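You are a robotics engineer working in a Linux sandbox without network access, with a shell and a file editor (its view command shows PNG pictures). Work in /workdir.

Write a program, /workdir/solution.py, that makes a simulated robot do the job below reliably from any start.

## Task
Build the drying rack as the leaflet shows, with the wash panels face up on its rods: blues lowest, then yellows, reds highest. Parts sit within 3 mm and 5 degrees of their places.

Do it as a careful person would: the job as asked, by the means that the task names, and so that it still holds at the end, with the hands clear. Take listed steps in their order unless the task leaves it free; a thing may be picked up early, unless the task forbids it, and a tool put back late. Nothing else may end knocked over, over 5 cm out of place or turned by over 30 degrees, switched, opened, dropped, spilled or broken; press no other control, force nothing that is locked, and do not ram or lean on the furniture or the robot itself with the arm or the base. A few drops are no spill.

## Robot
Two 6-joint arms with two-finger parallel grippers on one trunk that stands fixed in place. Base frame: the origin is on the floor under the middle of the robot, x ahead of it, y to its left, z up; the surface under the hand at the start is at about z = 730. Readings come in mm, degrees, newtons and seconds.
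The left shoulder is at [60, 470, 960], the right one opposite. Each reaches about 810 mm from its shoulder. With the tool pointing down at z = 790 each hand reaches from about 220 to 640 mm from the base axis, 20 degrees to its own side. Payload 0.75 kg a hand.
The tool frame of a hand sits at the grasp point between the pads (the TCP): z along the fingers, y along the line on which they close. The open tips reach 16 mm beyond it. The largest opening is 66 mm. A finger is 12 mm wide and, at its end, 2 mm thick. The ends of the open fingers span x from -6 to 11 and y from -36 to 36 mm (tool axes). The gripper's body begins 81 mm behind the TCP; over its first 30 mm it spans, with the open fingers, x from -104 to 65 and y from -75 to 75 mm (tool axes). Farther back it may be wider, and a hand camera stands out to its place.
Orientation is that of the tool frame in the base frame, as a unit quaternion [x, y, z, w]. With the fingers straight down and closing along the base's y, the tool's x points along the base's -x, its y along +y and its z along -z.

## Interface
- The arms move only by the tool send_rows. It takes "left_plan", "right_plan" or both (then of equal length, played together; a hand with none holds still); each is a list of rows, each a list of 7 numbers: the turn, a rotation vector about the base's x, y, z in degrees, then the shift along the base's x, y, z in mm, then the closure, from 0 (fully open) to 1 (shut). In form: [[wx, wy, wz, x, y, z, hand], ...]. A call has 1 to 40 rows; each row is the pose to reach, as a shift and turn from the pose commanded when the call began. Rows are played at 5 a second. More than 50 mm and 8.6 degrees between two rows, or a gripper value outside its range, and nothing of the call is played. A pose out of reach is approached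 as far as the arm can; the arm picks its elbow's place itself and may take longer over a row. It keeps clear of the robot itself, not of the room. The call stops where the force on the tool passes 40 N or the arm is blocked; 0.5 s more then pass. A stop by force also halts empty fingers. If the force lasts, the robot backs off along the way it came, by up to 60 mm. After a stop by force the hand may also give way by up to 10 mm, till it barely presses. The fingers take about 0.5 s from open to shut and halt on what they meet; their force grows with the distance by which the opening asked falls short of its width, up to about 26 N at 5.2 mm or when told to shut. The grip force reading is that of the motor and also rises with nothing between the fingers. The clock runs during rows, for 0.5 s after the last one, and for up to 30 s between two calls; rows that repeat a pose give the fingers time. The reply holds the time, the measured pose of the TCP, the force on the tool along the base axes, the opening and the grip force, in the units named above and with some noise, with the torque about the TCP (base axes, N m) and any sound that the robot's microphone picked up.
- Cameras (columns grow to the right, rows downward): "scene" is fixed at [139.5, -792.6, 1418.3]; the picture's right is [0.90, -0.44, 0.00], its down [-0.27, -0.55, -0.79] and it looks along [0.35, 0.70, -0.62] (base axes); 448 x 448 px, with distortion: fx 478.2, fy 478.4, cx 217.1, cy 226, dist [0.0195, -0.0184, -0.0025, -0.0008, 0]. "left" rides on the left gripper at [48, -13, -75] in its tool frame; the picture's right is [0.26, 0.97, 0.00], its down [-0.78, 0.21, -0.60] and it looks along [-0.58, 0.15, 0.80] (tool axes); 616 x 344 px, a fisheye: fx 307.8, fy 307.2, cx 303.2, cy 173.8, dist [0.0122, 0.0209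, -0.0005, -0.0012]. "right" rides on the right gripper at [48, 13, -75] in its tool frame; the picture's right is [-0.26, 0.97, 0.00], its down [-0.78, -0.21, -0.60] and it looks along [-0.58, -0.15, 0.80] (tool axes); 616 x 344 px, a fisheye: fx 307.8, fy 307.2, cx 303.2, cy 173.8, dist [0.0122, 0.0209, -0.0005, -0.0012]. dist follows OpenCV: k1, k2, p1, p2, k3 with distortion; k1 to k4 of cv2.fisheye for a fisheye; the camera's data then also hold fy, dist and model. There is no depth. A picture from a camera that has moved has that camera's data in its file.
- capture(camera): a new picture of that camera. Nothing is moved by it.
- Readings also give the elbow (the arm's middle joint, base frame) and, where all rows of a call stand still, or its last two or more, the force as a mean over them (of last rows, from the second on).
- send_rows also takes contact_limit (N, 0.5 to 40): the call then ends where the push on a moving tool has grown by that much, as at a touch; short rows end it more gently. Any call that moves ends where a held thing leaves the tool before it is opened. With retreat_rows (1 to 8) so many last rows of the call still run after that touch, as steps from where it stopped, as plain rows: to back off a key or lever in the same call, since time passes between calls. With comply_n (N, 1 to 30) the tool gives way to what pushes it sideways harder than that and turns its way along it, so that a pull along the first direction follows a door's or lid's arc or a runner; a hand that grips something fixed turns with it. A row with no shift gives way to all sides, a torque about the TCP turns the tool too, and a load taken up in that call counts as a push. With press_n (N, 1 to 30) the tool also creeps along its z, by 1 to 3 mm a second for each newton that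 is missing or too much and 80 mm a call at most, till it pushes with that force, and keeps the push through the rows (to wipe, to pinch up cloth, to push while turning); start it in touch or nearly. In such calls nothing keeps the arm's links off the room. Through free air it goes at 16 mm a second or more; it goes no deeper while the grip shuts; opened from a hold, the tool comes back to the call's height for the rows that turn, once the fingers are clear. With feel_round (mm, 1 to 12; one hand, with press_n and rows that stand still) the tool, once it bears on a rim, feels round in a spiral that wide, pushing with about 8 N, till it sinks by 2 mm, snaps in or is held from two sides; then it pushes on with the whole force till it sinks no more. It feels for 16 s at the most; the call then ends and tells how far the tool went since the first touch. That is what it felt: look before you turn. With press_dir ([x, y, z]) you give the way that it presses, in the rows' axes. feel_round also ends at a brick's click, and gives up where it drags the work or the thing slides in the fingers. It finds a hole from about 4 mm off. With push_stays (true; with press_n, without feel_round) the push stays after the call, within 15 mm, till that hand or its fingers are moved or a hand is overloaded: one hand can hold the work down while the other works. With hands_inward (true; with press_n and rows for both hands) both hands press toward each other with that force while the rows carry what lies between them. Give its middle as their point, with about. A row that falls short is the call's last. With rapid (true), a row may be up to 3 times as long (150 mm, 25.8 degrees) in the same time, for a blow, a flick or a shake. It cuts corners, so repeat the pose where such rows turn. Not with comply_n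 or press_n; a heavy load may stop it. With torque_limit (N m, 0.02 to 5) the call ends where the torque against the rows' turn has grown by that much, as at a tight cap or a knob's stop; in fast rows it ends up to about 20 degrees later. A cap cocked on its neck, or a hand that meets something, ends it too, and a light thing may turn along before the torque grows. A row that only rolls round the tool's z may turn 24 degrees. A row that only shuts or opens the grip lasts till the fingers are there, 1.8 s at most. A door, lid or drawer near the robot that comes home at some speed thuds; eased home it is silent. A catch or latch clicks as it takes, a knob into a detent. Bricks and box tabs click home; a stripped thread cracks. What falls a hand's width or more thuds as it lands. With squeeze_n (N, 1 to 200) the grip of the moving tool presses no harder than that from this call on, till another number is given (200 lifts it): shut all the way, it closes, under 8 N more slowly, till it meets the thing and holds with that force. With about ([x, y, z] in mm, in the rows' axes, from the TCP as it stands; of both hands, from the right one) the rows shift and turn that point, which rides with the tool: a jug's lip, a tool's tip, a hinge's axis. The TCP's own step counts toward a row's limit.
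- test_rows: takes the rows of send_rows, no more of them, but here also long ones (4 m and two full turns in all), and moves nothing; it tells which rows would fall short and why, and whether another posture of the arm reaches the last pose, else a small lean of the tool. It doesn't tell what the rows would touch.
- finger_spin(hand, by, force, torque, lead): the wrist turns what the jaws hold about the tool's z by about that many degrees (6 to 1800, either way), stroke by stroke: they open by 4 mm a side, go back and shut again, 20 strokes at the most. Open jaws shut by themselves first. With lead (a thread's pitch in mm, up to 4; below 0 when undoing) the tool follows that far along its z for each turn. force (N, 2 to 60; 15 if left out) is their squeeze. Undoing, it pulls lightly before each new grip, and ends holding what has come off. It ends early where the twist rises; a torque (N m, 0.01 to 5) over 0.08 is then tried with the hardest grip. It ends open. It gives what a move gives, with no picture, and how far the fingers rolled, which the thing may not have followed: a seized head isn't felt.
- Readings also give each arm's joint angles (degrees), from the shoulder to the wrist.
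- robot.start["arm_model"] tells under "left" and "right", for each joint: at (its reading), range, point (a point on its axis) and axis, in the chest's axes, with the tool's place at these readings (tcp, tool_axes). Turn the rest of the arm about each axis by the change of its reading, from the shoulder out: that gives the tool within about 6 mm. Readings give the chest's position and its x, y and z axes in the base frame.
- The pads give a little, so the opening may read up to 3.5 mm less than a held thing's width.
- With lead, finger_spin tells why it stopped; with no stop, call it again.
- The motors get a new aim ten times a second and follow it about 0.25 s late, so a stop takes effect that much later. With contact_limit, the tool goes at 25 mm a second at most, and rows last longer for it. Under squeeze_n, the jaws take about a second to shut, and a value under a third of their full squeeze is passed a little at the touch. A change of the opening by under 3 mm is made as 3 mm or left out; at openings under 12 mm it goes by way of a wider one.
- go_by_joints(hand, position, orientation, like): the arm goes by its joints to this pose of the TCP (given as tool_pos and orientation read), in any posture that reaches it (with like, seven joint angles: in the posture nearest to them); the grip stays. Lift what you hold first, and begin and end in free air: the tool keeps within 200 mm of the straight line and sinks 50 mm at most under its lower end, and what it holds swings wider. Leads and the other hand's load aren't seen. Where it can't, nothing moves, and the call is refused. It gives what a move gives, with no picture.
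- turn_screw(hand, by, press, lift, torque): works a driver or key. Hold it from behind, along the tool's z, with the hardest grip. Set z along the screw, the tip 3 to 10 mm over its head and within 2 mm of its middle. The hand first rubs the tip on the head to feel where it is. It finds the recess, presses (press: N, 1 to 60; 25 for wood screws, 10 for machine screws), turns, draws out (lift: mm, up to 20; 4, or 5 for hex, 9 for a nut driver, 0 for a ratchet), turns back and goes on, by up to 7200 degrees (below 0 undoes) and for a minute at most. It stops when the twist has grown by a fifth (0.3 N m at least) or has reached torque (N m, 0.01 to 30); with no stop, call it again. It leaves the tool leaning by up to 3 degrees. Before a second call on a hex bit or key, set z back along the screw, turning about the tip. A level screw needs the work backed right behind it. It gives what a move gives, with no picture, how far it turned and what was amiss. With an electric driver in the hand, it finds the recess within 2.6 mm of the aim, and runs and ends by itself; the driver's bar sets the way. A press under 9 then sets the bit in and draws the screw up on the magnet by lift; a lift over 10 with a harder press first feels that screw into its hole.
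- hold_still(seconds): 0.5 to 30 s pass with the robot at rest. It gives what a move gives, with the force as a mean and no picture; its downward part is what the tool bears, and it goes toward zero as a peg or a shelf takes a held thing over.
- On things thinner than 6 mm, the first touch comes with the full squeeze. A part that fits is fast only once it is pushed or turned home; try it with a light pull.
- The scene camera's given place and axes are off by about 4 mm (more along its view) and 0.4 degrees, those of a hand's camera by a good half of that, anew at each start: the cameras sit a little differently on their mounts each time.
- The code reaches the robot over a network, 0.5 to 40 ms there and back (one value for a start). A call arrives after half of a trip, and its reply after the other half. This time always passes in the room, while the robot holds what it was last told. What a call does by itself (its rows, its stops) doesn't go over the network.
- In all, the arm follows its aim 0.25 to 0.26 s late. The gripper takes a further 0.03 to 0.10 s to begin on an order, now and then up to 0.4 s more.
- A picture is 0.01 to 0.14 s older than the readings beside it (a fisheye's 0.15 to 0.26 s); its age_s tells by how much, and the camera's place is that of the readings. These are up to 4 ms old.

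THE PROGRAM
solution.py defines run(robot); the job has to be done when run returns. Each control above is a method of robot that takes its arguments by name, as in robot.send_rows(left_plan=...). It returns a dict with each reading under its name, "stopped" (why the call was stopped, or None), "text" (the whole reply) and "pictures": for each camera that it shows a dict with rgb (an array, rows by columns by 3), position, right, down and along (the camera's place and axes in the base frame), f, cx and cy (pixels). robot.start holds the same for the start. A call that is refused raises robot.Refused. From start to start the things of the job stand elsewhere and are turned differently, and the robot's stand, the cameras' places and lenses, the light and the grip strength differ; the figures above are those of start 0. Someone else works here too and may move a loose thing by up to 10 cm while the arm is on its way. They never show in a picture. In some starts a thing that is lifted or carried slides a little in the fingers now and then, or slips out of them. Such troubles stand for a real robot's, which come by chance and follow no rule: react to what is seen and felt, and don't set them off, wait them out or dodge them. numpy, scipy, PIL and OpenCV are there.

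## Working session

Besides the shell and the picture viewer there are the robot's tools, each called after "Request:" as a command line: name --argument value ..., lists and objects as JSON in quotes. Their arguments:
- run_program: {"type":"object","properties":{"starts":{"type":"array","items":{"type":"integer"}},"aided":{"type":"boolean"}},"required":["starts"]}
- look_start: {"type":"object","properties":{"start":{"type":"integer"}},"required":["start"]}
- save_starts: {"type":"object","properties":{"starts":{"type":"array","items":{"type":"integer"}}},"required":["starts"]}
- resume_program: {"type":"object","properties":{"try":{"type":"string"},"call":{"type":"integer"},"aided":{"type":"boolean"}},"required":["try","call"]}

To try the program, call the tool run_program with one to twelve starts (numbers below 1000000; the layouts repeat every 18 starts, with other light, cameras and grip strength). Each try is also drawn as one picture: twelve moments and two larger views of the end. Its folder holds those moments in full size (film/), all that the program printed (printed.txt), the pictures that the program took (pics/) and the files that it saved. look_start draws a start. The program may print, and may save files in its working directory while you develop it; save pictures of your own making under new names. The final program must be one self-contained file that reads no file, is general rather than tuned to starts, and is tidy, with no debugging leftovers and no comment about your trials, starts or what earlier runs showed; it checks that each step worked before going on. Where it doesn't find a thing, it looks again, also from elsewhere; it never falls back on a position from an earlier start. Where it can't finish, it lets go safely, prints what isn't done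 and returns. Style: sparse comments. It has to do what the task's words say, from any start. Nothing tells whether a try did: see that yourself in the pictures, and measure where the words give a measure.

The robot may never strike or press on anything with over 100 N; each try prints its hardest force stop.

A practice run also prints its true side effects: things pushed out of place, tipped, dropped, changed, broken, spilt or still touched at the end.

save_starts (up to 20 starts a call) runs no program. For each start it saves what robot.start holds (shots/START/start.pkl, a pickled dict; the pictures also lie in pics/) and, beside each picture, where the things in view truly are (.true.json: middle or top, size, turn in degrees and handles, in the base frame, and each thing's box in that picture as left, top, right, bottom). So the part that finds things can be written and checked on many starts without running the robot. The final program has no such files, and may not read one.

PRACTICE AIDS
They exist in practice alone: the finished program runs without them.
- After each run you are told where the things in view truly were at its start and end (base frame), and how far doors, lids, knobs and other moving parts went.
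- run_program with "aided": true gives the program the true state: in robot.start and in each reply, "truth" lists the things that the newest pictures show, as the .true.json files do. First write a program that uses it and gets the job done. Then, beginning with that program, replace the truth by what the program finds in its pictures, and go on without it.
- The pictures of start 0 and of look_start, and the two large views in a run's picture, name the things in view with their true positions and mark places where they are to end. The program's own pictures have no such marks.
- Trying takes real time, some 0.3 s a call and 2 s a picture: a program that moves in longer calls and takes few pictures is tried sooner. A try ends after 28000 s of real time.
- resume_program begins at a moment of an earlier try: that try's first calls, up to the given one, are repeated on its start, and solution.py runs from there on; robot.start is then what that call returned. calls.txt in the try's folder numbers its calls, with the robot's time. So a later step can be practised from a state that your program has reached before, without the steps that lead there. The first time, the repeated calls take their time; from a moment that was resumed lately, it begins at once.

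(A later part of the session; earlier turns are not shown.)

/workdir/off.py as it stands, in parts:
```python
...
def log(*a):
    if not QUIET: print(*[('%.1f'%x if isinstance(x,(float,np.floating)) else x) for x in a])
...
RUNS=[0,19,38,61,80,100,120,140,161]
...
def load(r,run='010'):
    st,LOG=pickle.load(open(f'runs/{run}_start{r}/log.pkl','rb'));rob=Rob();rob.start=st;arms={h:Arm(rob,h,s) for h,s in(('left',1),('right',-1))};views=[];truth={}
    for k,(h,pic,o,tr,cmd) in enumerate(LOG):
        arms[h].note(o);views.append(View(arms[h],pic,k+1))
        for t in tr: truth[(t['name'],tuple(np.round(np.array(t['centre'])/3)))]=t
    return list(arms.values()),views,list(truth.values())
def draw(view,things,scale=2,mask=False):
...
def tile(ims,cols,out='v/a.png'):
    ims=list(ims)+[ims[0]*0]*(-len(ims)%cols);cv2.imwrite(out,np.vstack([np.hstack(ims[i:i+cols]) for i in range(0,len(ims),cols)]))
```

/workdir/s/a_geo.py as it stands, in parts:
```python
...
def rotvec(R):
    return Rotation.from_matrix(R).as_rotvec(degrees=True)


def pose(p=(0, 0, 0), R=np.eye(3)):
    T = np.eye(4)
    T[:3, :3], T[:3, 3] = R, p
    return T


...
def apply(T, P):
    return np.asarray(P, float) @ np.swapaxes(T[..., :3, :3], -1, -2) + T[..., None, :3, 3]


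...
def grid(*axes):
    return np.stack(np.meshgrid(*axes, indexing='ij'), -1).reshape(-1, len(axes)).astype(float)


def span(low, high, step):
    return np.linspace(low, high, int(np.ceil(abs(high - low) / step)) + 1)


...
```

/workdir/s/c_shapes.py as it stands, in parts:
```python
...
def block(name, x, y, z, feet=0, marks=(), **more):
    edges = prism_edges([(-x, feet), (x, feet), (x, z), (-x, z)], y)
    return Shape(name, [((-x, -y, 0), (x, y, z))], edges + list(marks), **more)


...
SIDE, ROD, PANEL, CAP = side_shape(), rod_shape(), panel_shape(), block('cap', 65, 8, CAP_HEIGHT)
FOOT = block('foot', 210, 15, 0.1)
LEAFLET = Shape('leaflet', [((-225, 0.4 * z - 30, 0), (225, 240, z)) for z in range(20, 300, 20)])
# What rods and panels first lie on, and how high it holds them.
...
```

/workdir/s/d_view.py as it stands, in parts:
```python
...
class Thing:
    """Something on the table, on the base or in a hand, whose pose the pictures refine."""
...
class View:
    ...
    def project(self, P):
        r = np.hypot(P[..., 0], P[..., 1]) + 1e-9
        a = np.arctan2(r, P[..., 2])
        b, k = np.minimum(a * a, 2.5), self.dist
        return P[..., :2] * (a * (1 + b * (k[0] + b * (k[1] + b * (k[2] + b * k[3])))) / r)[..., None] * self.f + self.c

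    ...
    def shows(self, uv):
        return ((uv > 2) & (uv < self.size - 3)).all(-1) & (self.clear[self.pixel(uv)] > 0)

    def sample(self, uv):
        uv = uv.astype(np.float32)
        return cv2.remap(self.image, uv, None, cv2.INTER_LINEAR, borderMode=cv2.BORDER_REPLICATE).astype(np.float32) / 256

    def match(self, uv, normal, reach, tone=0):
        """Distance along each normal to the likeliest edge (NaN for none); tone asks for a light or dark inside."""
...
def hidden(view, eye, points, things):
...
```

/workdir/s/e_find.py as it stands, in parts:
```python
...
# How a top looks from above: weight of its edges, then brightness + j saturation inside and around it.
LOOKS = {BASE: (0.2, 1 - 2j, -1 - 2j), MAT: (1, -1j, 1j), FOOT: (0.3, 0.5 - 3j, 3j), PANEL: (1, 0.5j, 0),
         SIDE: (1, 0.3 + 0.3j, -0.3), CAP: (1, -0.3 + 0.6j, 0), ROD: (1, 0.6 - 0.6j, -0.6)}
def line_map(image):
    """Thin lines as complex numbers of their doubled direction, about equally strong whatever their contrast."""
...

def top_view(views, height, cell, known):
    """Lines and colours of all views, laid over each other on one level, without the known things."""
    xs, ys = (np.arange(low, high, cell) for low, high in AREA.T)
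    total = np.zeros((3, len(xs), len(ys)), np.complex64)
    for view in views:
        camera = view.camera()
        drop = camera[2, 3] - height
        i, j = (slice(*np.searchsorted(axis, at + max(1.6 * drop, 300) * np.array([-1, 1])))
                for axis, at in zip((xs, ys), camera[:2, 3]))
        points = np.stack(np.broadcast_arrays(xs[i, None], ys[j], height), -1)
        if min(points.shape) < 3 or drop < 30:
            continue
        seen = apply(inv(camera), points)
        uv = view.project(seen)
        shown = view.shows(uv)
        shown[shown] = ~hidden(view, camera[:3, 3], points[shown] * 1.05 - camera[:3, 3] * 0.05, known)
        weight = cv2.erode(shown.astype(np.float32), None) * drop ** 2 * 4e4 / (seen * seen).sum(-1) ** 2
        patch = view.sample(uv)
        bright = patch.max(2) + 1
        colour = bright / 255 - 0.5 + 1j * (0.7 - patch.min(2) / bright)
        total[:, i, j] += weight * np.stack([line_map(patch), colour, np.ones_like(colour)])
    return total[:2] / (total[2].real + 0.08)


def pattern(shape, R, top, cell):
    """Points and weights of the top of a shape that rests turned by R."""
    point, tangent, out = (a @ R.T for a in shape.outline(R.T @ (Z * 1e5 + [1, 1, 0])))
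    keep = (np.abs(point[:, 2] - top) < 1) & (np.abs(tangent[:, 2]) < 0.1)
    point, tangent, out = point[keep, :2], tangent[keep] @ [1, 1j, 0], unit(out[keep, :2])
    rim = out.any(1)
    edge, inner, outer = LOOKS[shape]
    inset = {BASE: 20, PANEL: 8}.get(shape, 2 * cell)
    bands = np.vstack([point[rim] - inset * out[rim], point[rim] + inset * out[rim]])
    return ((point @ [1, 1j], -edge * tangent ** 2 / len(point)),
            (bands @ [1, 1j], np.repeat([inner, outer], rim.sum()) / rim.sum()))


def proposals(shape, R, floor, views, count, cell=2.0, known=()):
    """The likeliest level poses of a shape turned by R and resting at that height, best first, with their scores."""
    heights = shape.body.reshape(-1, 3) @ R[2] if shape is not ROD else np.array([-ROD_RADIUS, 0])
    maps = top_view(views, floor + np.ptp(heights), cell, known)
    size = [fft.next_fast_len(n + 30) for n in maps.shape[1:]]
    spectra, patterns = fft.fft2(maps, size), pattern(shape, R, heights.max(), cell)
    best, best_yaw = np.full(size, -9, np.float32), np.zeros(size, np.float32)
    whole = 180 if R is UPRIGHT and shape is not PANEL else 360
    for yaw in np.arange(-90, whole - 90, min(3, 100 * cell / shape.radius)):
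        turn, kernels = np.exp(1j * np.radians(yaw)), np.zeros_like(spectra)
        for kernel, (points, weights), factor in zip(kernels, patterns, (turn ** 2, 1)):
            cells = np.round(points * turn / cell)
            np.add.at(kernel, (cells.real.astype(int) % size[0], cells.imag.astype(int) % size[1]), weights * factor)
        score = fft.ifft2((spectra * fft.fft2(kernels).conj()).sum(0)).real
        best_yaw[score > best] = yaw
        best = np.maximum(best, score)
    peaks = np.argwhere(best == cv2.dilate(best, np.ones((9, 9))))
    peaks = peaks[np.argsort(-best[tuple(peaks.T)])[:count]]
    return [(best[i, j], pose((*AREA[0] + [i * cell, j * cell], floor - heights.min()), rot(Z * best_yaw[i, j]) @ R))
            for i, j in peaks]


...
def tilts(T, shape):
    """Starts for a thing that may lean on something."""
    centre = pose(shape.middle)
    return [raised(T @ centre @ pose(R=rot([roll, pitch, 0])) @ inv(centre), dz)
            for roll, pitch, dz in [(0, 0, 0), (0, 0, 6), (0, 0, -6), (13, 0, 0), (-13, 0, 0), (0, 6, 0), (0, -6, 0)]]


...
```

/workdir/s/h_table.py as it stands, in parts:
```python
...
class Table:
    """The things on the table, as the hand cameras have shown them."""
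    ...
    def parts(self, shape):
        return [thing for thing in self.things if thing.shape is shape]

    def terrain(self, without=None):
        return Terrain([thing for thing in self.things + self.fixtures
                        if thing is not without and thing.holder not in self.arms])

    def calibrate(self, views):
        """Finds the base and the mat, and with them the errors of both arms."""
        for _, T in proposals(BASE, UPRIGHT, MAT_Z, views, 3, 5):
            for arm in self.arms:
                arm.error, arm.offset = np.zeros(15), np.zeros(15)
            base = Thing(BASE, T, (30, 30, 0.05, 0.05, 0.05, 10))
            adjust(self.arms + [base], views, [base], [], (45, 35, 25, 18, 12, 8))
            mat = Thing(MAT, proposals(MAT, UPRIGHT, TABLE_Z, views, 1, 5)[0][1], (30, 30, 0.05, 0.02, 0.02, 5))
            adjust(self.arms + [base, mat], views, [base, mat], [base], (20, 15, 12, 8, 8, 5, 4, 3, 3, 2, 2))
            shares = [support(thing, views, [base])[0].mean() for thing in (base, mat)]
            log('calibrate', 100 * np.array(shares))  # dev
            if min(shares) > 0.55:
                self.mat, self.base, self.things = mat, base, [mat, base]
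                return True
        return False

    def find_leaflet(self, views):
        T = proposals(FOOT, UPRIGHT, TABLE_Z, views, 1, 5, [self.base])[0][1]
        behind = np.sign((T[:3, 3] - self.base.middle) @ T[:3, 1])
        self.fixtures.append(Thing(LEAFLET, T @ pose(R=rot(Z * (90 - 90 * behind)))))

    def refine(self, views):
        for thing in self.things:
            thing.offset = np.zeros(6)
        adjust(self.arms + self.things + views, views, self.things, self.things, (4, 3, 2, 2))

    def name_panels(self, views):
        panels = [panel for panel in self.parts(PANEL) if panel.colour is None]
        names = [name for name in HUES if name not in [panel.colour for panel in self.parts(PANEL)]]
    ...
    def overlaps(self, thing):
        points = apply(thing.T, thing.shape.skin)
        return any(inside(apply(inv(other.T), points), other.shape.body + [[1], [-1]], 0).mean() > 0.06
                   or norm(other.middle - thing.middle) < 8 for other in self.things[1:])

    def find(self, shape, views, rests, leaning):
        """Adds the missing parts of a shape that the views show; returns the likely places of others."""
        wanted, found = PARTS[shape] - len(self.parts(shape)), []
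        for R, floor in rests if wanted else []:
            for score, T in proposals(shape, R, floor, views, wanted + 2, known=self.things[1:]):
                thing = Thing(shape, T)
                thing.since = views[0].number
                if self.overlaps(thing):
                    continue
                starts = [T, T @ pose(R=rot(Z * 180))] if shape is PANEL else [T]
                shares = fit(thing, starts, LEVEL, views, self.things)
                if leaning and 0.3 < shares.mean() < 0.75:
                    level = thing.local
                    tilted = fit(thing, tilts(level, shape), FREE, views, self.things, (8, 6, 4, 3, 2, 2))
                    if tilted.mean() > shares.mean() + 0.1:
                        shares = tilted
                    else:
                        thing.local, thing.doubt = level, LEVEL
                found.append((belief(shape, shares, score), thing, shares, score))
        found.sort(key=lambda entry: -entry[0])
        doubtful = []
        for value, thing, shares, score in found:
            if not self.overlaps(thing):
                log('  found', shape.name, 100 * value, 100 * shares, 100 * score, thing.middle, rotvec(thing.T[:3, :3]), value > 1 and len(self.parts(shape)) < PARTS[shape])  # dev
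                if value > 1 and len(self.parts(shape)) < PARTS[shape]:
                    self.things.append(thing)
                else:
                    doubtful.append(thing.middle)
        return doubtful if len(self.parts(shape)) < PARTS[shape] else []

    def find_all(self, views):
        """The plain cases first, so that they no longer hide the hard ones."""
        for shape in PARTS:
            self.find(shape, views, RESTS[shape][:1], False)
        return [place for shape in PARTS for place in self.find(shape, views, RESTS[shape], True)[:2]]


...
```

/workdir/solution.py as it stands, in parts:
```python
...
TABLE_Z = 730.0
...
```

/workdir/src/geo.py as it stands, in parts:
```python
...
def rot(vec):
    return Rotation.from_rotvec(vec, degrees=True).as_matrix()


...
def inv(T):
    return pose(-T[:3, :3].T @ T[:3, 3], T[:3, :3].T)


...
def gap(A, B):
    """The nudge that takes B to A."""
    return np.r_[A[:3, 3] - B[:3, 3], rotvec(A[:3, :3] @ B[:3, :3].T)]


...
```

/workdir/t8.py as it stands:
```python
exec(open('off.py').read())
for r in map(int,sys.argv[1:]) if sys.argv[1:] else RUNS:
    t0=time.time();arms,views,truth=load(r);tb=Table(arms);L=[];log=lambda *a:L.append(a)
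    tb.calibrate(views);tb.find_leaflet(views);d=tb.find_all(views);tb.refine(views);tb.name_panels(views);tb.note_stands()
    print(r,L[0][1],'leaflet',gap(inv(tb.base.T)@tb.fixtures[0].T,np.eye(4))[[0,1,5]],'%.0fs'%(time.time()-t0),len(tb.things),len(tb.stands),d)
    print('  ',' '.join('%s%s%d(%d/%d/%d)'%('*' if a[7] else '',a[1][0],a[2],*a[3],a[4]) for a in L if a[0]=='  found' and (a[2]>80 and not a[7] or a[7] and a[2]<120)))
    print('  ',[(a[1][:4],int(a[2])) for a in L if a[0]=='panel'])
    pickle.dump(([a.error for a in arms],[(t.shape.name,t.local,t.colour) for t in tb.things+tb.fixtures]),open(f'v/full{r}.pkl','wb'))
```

```bash
cd /workdir && export OMP_NUM_THREADS=1 && cat >> off.py <<'E'
SH={s.name:s for s in(MAT,BASE,SIDE,ROD,PANEL,CAP,LEAFLET,STANDS[ROD][0],STANDS[PANEL][0])}
def restore(r):
    arms,views,truth=load(r);E,TH=pickle.load(open(f'v/full{r}.pkl','rb'));tb=Table(arms)
    for a,e in zip(arms,E): a.error=e
    for n,T,c in TH:
        t=Thing(SH[n],T);t.colour=c;(tb.things if len(t.shape.samples) else tb.fixtures).append(t)
    tb.mat,tb.base=tb.things[:2];tb.stands=[(ROD if t.shape.name=='cradles' else PANEL,t.T) for t in tb.fixtures[1:]]
    return tb,views,truth
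E
cat > t9.py <<'E'
exec(open('off.py').read())
tb,views,truth=restore(19)
print([(t.colour,t.middle) for t in tb.parts(PANEL)],[(t['name'],t['centre']) for t in truth if 'gamb' in t['name']])
tile([draw(views[k],tb.things,1) for k in(18,19,20,21,22,23)],3)
for sc,T in proposals(PANEL,UPRIGHT,752,views,4,known=tb.things[1:]): print(sc,T[:3,3],rotvec(T[:3,:3]))
E
python t9.py
```

```text
[('phthalo', array([ 616.5, -249.9,  753.5])), ('scarlet', array([ 615.1, -419.1,  753.5])), ('lemon', array([ 463.1, -418.4,  753.5])), ('ultramarine', array([ 463.8, -333.7,  753.5])), ('rose', array([ 464.4, -248.9,  753.6]))] [('gamboge wash panel', [464.0, -415.0, 753.0])]
0.3849643 [194. 158. 752.] [ 0.   0.  91.1]
0.38302803 [194. 148. 752.] [ -0.   -0.  -90.7]
0.37092644 [194. 134. 752.] [ 0.   0.  91.1]
0.34490478 [194. 110. 752.] [ -0.   -0.  -93.6]
```

View /workdir/v/a.png

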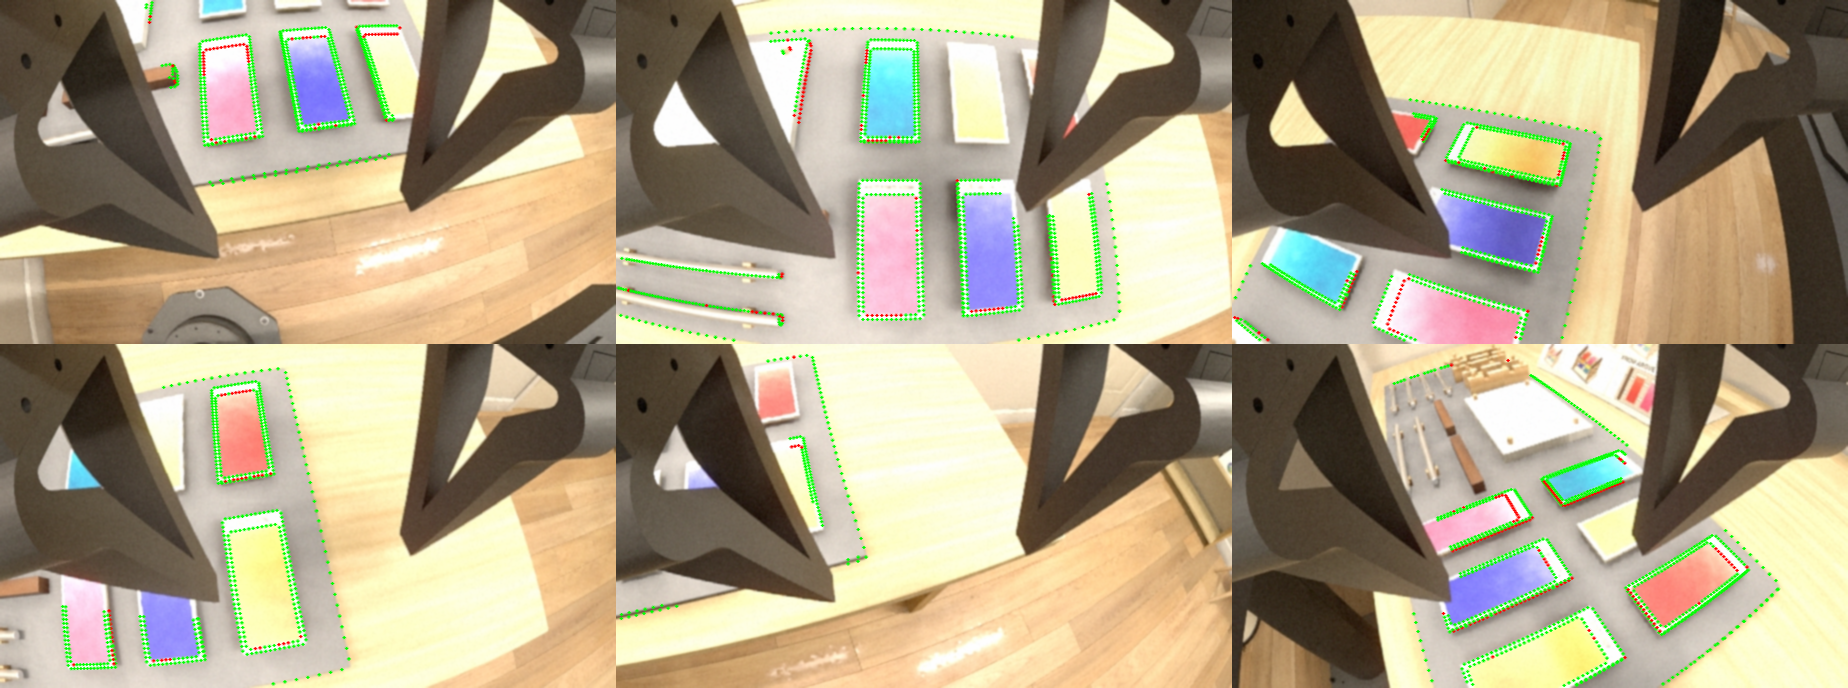

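```bash
cd /workdir && cat > ed.py <<'E'
def sub(f,a,b,n=1):
    f=f if '/' in f or '.' in f else __import__('glob').glob(f'/workdir/s/{f}_*.py')[0]
    s=open(f).read();assert a in s,(f,a);open(f,'w').write(s.replace(a,b) if n==0 else s.replace(a,b,n))
def cut(f,a,b,new=''):
    f=f if '/' in f or '.' in f else __import__('glob').glob(f'/workdir/s/{f}_*.py')[0]
    s=open(f).read();i=s.index(a);j=s.index(b,i) if b else len(s);open(f,'w').write(s[:i]+new+s[j:])
E
python - <<'E'
from ed import *
sub('e','PANEL: (1, 0.5j, 0)','PANEL: (1, 0.5 + 0.25j, -0.4)')
sub('e','FOOT: (0.3, 0.5 - 3j, 3j)','FOOT: (0.3, 1 - 3j, 3j)')
sub('e','def top_view(views, height, cell, known):','def top_view(views, height, area, cell, known):')
sub('e','for low, high in AREA.T)','for low, high in area.T)')
sub('e','def proposals(shape, R, floor, views, count, cell=2.0, known=()):','def proposals(shape, R, floor, views, count, area=AREA, cell=5.0, known=()):')
sub('e','floor + np.ptp(heights), cell, known)','floor + np.ptp(heights), area, cell, known)')
sub('e','*AREA[0] + [i * cell','*area[0] + [i * cell')
sub('h','views, 3, 5)','views, 3)')
sub('h','views, 1, 5)[0][1], (30','views, 1)[0][1], (30')
sub('h','''        T = proposals(FOOT, UPRIGHT, TABLE_Z, views, 1, 5, [self.base])[0][1]
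''','''        T = proposals(FOOT, UPRIGHT, TABLE_Z, views, 1, self.area(), known=[self.mat, self.base])[0][1]
''')
sub('h','''    def terrain(self''','''    def area(self):
        """The mat and the table around it, whose near edge is close to the mat's."""
        corners = apply(self.mat.T, MAT.corners[0])[:, :2]
        return np.array([corners.min(0) - [45, 220], corners.max(0) + [190, 220]])

    def terrain(self''')
cut('h','    def find(self, shape','    def find_all','''    def find(self, shape, views, area, rests, leaning):
        """Adds the missing parts of a shape that the views show; returns the likely places of others."""
        wanted, found = PARTS[shape] - len(self.parts(shape)), []
        for R, floor in rests if wanted else []:
            for score, T in proposals(shape, R, floor, views, wanted + 2, area, 2.0, self.things[1:]):
                thing = Thing(shape, T)
                thing.since = views[0].number
                if not self.overlaps(thing):
                    shares = self.fit_found(thing, views, leaning)
                    found.append((shares.mean() + score * (1.5 if shape is ROD else 0.3), thing, shares, score))
        doubtful = []
        for _, thing, shares, score in sorted(found, key=lambda entry: -entry[0]):
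            if len(self.parts(shape)) < PARTS[shape] and not self.overlaps(thing):
                log('  found', shape.name, 100 * shares, 100 * score, thing.middle, rotvec(thing.T[:3, :3]), certain(shape, shares, score))  # dev
                if certain(shape, shares, score):
                    self.things.append(thing)
                else:
                    doubtful.append(thing.middle)
        return doubtful if len(self.parts(shape)) < PARTS[shape] else []

    def fit_found(self, thing, views, leaning):
        starts = [thing.T, thing.T @ pose(R=rot(Z * 180))] if thing.shape is PANEL else [thing.T]
        shares = fit(thing, sorted(starts, key=lambda T: -T[0, 0]), LEVEL, views, self.things)
        if leaning and 0.3 < shares.mean() < 0.72:
            level = thing.local
            tilted = fit(thing, tilts(level, thing.shape), FREE, views, self.things, (8, 6, 4, 3, 2, 2))
            if tilted.mean() > shares.mean() + 0.1:
                return tilted
            thing.local, thing.doubt = level, LEVEL
        return shares

''')
cut('h','    def find_all',None,'''    def find_all(self, views, area):
        """The plain cases first, so that they no longer hide the hard ones."""
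        for shape in PARTS:
            self.find(shape, views, area, RESTS[shape][:1], False)
        return [place for shape in PARTS for place in self.find(shape, views, area, RESTS[shape], True)[:2]]


def certain(shape, shares, score):
    """Whether edges and colours leave no doubt that a thing is there."""
    if shape is ROD:
        return shares[0] > 0.58 and shares[1] > 0.4 and score > 0.7
    return shares.min() > 0.53 and shares.mean() > (0.6 if shape is PANEL else 0.66) and score > 0.25


''')
sub('t8.py','find_all(views)','find_all(views,tb.area())')
cut('t8.py',"    print('  ',' '.join(","    print('  ',[(a","""    print('  ',' '.join('%s%s(%d/%d/%d)'%('*' if a[6] else '',a[1][0],*a[2],a[3]) for a in L if a[0]=='  found' and (not a[6] or a[2].min()<68 or a[3]<45)))
""")
E
export OMP_NUM_THREADS=1; (python t8.py 0 19 38 61 > /tmp/a.txt 2>&1 &) ; python t8.py 80 100 120 140 161 > /tmp/b.txt 2>&1; cat /tmp/a.txt /tmp/b.txt
```

```text
0 [74.6 88.4] leaflet [154.   60.1 -85.5] 21s 22 12 []
   s(55/35/40) s(58/31/41) s(50/36/39) *r(98/64/92) *r(84/64/91) *r(61/77/93)
   [('scar', 6), ('ultr', 240), ('gamb', 47), ('phth', 195), ('rose', 341), ('lemo', 59)]
19 [84.  80.8] leaflet [-251.1 -120.5   90.4] 20s 22 12 []
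   *p(64/77/66) *p(81/70/43) *p(64/69/53) *s(88/83/44) s(64/38/32) s(55/39/33) s(55/31/35) *c(95/64/62) *r(95/59/84) *r(89/61/83) *r(95/67/79) *r(76/65/85) *r(64/74/83) *s(68/67/43)
   [('phth', 191), ('scar', 5), ('gamb', 52), ('ultr', 242), ('lemo', 60), ('rose', 337)]
38 [83.4 85.4] leaflet [177.   52.  -91.8] 22s 22 12 []
   s(62/40/40) s(58/42/36) s(57/30/34) *r(82/61/95)
   [('ultr', 237), ('rose', 340), ('phth', 197), ('gamb', 44), ('scar', 4), ('lemo', 58)]
61 [83.6 90.4] leaflet [ 200.1   60.  -101.6] 12s 22 12 []
   
   [('phth', 194), ('ultr', 240), ('scar', 6), ('lemo', 61), ('gamb', 51), ('rose', 344)]
80 [85.  84.1] leaflet [144.9  81.9 -91.6] 21s 22 12 []
   *s(81/84/43) s(59/34/41) s(57/35/40) s(53/30/36) *r(83/65/97)
   [('phth', 193), ('scar', 6), ('ultr', 240), ('lemo', 61), ('gamb', 54), ('rose', 340)]
100 [87.4 93.8] leaflet [ 177.2  101.2 -101.1] 23s 22 12 []
   s(57/42/42) s(63/25/39) s(57/20/39)
   [('ultr', 238), ('gamb', 56), ('scar', 5), ('phth', 196), ('lemo', 60), ('rose', 337)]
120 [91.3 81.3] leaflet [171.1 -78.8 -93.9] 12s 22 12 []
   *r(99/57/88) *r(76/60/91) *r(88/66/83) *r(69/58/92)
   [('ultr', 237), ('phth', 197), ('scar', 4), ('gamb', 48), ('rose', 337), ('lemo', 64)]
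140 [86.  87.1] leaflet [ 169.2 -119.9  -99.3] 21s 22 12 []
   s(60/37/42) s(56/37/38) s(53/29/38)
   [('ultr', 238), ('gamb', 45), ('scar', 5), ('rose', 341), ('phth', 197), ('lemo', 60)]
161 [90.5 91.9] leaflet [181.9 -16.9 -85.8] 25s 22 12 []
   s(69/39/43) s(70/34/39) s(62/35/40) s(60/34/37) *r(68/64/84) *r(66/73/81) *s(83/90/41) *s(85/85/34)
   [('rose', 346), ('scar', 5), ('phth', 194), ('lemo', 54), ('gamb', 39), ('ultr', 240)]
```

```bash
cd /workdir && python - <<'E'
from ed import *
cut('e','def top_view(','def pattern(','''def overlay(views, plane, xs, ys, known):
    """Lines and colours of all views, laid over each other on a plane, without the known things."""
    total = np.zeros((3, len(xs), len(ys)), np.complex64)
    for view in views:
        camera = view.camera()
        *foot, drop = apply(inv(plane), camera[:3, 3])[0]
        i, j = (slice(*np.searchsorted(axis, at + max(1.6 * drop, 300) * np.array([-1, 1]))) for axis, at in zip((xs, ys), foot))
        points = apply(plane, np.stack(np.broadcast_arrays(xs[i, None], ys[j], 0), -1))
        if min(points.shape) < 3 or drop < 30:
            continue
        seen = apply(inv(camera), points)
        uv = view.project(seen)
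        shown = view.shows(uv)
        shown[shown] = ~hidden(view, camera[:3, 3], points[shown] * 1.05 - camera[:3, 3] * 0.05, known)
        weight = cv2.erode(shown.astype(np.float32), None) * drop ** 2 * 4e4 / (seen * seen).sum(-1) ** 2
        patch = view.sample(uv)
        bright = patch.max(2) + 1
        colour = bright / 255 - 0.5 + 1j * (0.7 - patch.min(2) / bright)
        total[:, i, j] += weight * np.stack([line_map(patch), colour, np.ones_like(colour)])
    return total[:2] / (total[2].real + 0.08)


''')
sub('e',"    maps = top_view(views, floor + np.ptp(heights), area, cell, known)\n","    maps = overlay(views, pose(Z * (floor + np.ptp(heights))), *(np.arange(*ends, cell) for ends in area.T), known)\n")
sub('e',' FOOT: (0.3, 1 - 3j, 3j),','')
sub('c',"FOOT = block('foot', 210, 15, 0.1)\n","LEAFLET_WIDTH, LEAFLET_LEAN = 420, 22.0\n")
sub('c',"[((-225, 0.4 * z - 30, 0), (225, 240, z)) for z in range(20, 300, 20)])","[((np.tan(np.radians(LEAFLET_LEAN)) * z - 12, -LEAFLET_WIDTH / 2 - 15, 0), (240, LEAFLET_WIDTH / 2 + 15, z))\n                            for z in range(20, 300, 20)])")
cut('h','    def find_leaflet','    def refine','''    def find_leaflet(self, views):
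        """It leans behind the mat, where the print of all views comes to match."""
        found, ys = [], np.arange(-700, 700, 3.0)
        for behind in range(10, 130, 8):
            foot = self.mat.T @ pose(X * (MAT.high[0] + behind))
            face = foot @ pose(R=rot(Y * (LEAFLET_LEAN - 90)))
            ink = np.abs(overlay(views, face, np.arange(0, 150, 3.0), ys, self.things)[0]).mean(0)
            ink = np.convolve(np.sqrt(ink), np.ones(LEAFLET_WIDTH // 3), 'same')
            found.append((ink.max(), foot @ pose(Y * ys[ink.argmax()])))
        self.fixtures.append(Thing(LEAFLET, max(found, key=lambda entry: entry[0])[1]))

''')
E
cat > t9.py <<'E'
exec(open('off.py').read())
for r in RUNS:
    tb,views,truth=restore(r);t0=time.time();tb.find_leaflet(views);print(r,gap(inv(tb.base.T)@tb.fixtures[-1].T,np.eye(4))[[0,1,5]],time.time()-t0)
E
OMP_NUM_THREADS=1 python t9.py
```

```text
0 [140.3  71.7   0.1] 3.0797626972198486
19 [156.8  50.5   0. ] 3.015242338180542
38 [164.3  53.5   0.1] 2.9554827213287354
61 [173.1  44.3  -0. ] 2.945554494857788
80 [124.3  77.5   0. ] 3.085155963897705
100 [149.1  91.9  -0.1] 2.73990535736084
120 [148.3 -40.1   0. ] 3.288687229156494
140 [156.7 -12.6   0. ] 3.002560615539551
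161 [164.4  -3.8   0. ] 3.339651346206665
```

```bash
cd /workdir && cat > t9.py <<'E'
exec(open('off.py').read())
for r in RUNS:
    tb,views,truth=restore(r);ys=np.arange(-700,700,3.);M=[];B=range(10,130,6)
    for b in B:
        face=tb.mat.T@pose(X*(164+b))@pose(R=rot(Y*(22-90)));M.append(np.abs(overlay(views,face,np.arange(0,150,3.),ys,tb.things)[0]))
    M=np.array(M);o=[]
    for f in(M.mean(1),(M**2).mean(1),np.sqrt((M**2).mean(1)),(M>.1).mean(1),(M>.2).mean(1)):
        c=np.array([np.convolve(a,np.ones(140),'same') for a in f]);i,j=np.unravel_index(c.argmax(),c.shape);o.append((B[i],int(ys[j])))
    print(r,o)
    if r in (0,80,100): cv2.imwrite(f'v/l{r}.png',np.clip(np.vstack([M[k][::-1,::-1] for k in(4,8,12)])*600,0,255).astype(np.uint8))
tile([cv2.imread(f'v/l{r}.png') for r in(0,80,100)],3)
E
OMP_NUM_THREADS=1 python t9.py
```

```text
0 [(40, 71), (40, 71), (40, 71), (10, 68), (34, 71)]
19 [(64, 53), (64, 53), (64, 53), (46, 50), (58, 50)]
38 [(52, 53), (64, 56), (64, 56), (46, 53), (52, 53)]
61 [(76, 41), (76, 44), (76, 44), (46, 44), (76, 44)]
80 [(28, 80), (28, 80), (28, 80), (10, 74), (10, 74)]
100 [(46, 92), (46, 92), (46, 92), (70, 119), (76, 119)]
120 [(64, -46), (64, -46), (64, -46), (10, -40), (64, -64)]
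140 [(58, -13), (64, -13), (64, -13), (10, -13), (58, -13)]
161 [(64, -4), (64, -4), (64, -4), (52, -7), (70, -1)]
```

View /workdir/v/a.png

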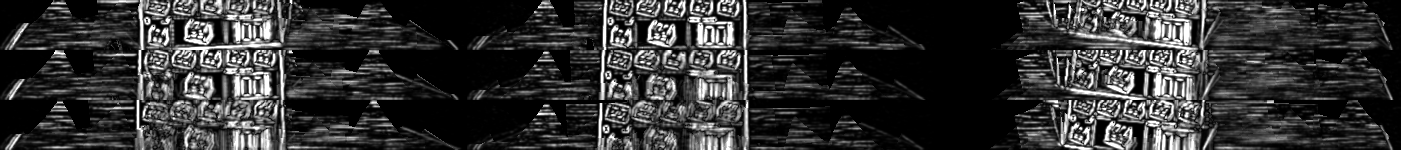

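```bash
cd /workdir && python - <<'E'
from ed import *
cut('h','    def find_leaflet','    def refine','''    def find_leaflet(self, views):
        """It leans behind the mat, on the plane where the print of all views comes to match."""
        def ink(foot, half):
            ys = np.arange(-half, half, 3.0)
            lines = overlay(views, foot @ pose(R=rot(Y * (LEAFLET_LEAN - 90))), np.arange(0, 150, 3.0), ys, self.things)[0]
            amount = np.convolve((np.abs(lines) ** 2).mean(0), np.ones(LEAFLET_WIDTH // 3), 'same')
            return amount.max(), foot @ pose(Y * ys[amount.argmax()])

        rough = ink(self.mat.T @ pose(X * (MAT.high[0] + 60)), 700)[1]
        found = [ink(rough @ pose(X * x, rot(Z * yaw)), 270) for x, yaw in grid(span(-45, 45, 9), span(-15, 15, 5))]
        self.fixtures.append(Thing(LEAFLET, max(found, key=lambda entry: entry[0])[1]))

''')
E
cat > t9.py <<'E'
exec(open('off.py').read())
for r in RUNS:
    tb,views,truth=restore(r);t0=time.time();tb.find_leaflet(views);print(r,gap(inv(tb.base.T)@tb.fixtures[-1].T,np.eye(4))[[0,1,5]],'%.1f'%(time.time()-t0))
    tb.fixtures[0]=tb.fixtures.pop()
    pickle.dump(([a.error for a in tb.arms],[(t.shape.name,t.local,t.colour) for t in tb.things+tb.fixtures]),open(f'v/full{r}.pkl','wb'))
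E
OMP_NUM_THREADS=1 python t9.py
```

```text
0 [140.3  71.7   0.1] 9.9
19 [168.   47.5   5. ] 9.8
38 [150.   47.5   5.1] 8.5
61 [179.1  56.1 -10. ] 9.0
80 [122.3  77.5   0. ] 9.3
100 [159.4 100.9  -5.1] 8.2
120 [156.2 -67.1  -5. ] 9.6
140 [168.2  -6.6  -5. ] 8.9
161 [167.9  -9.8   5. ] 9.2
```

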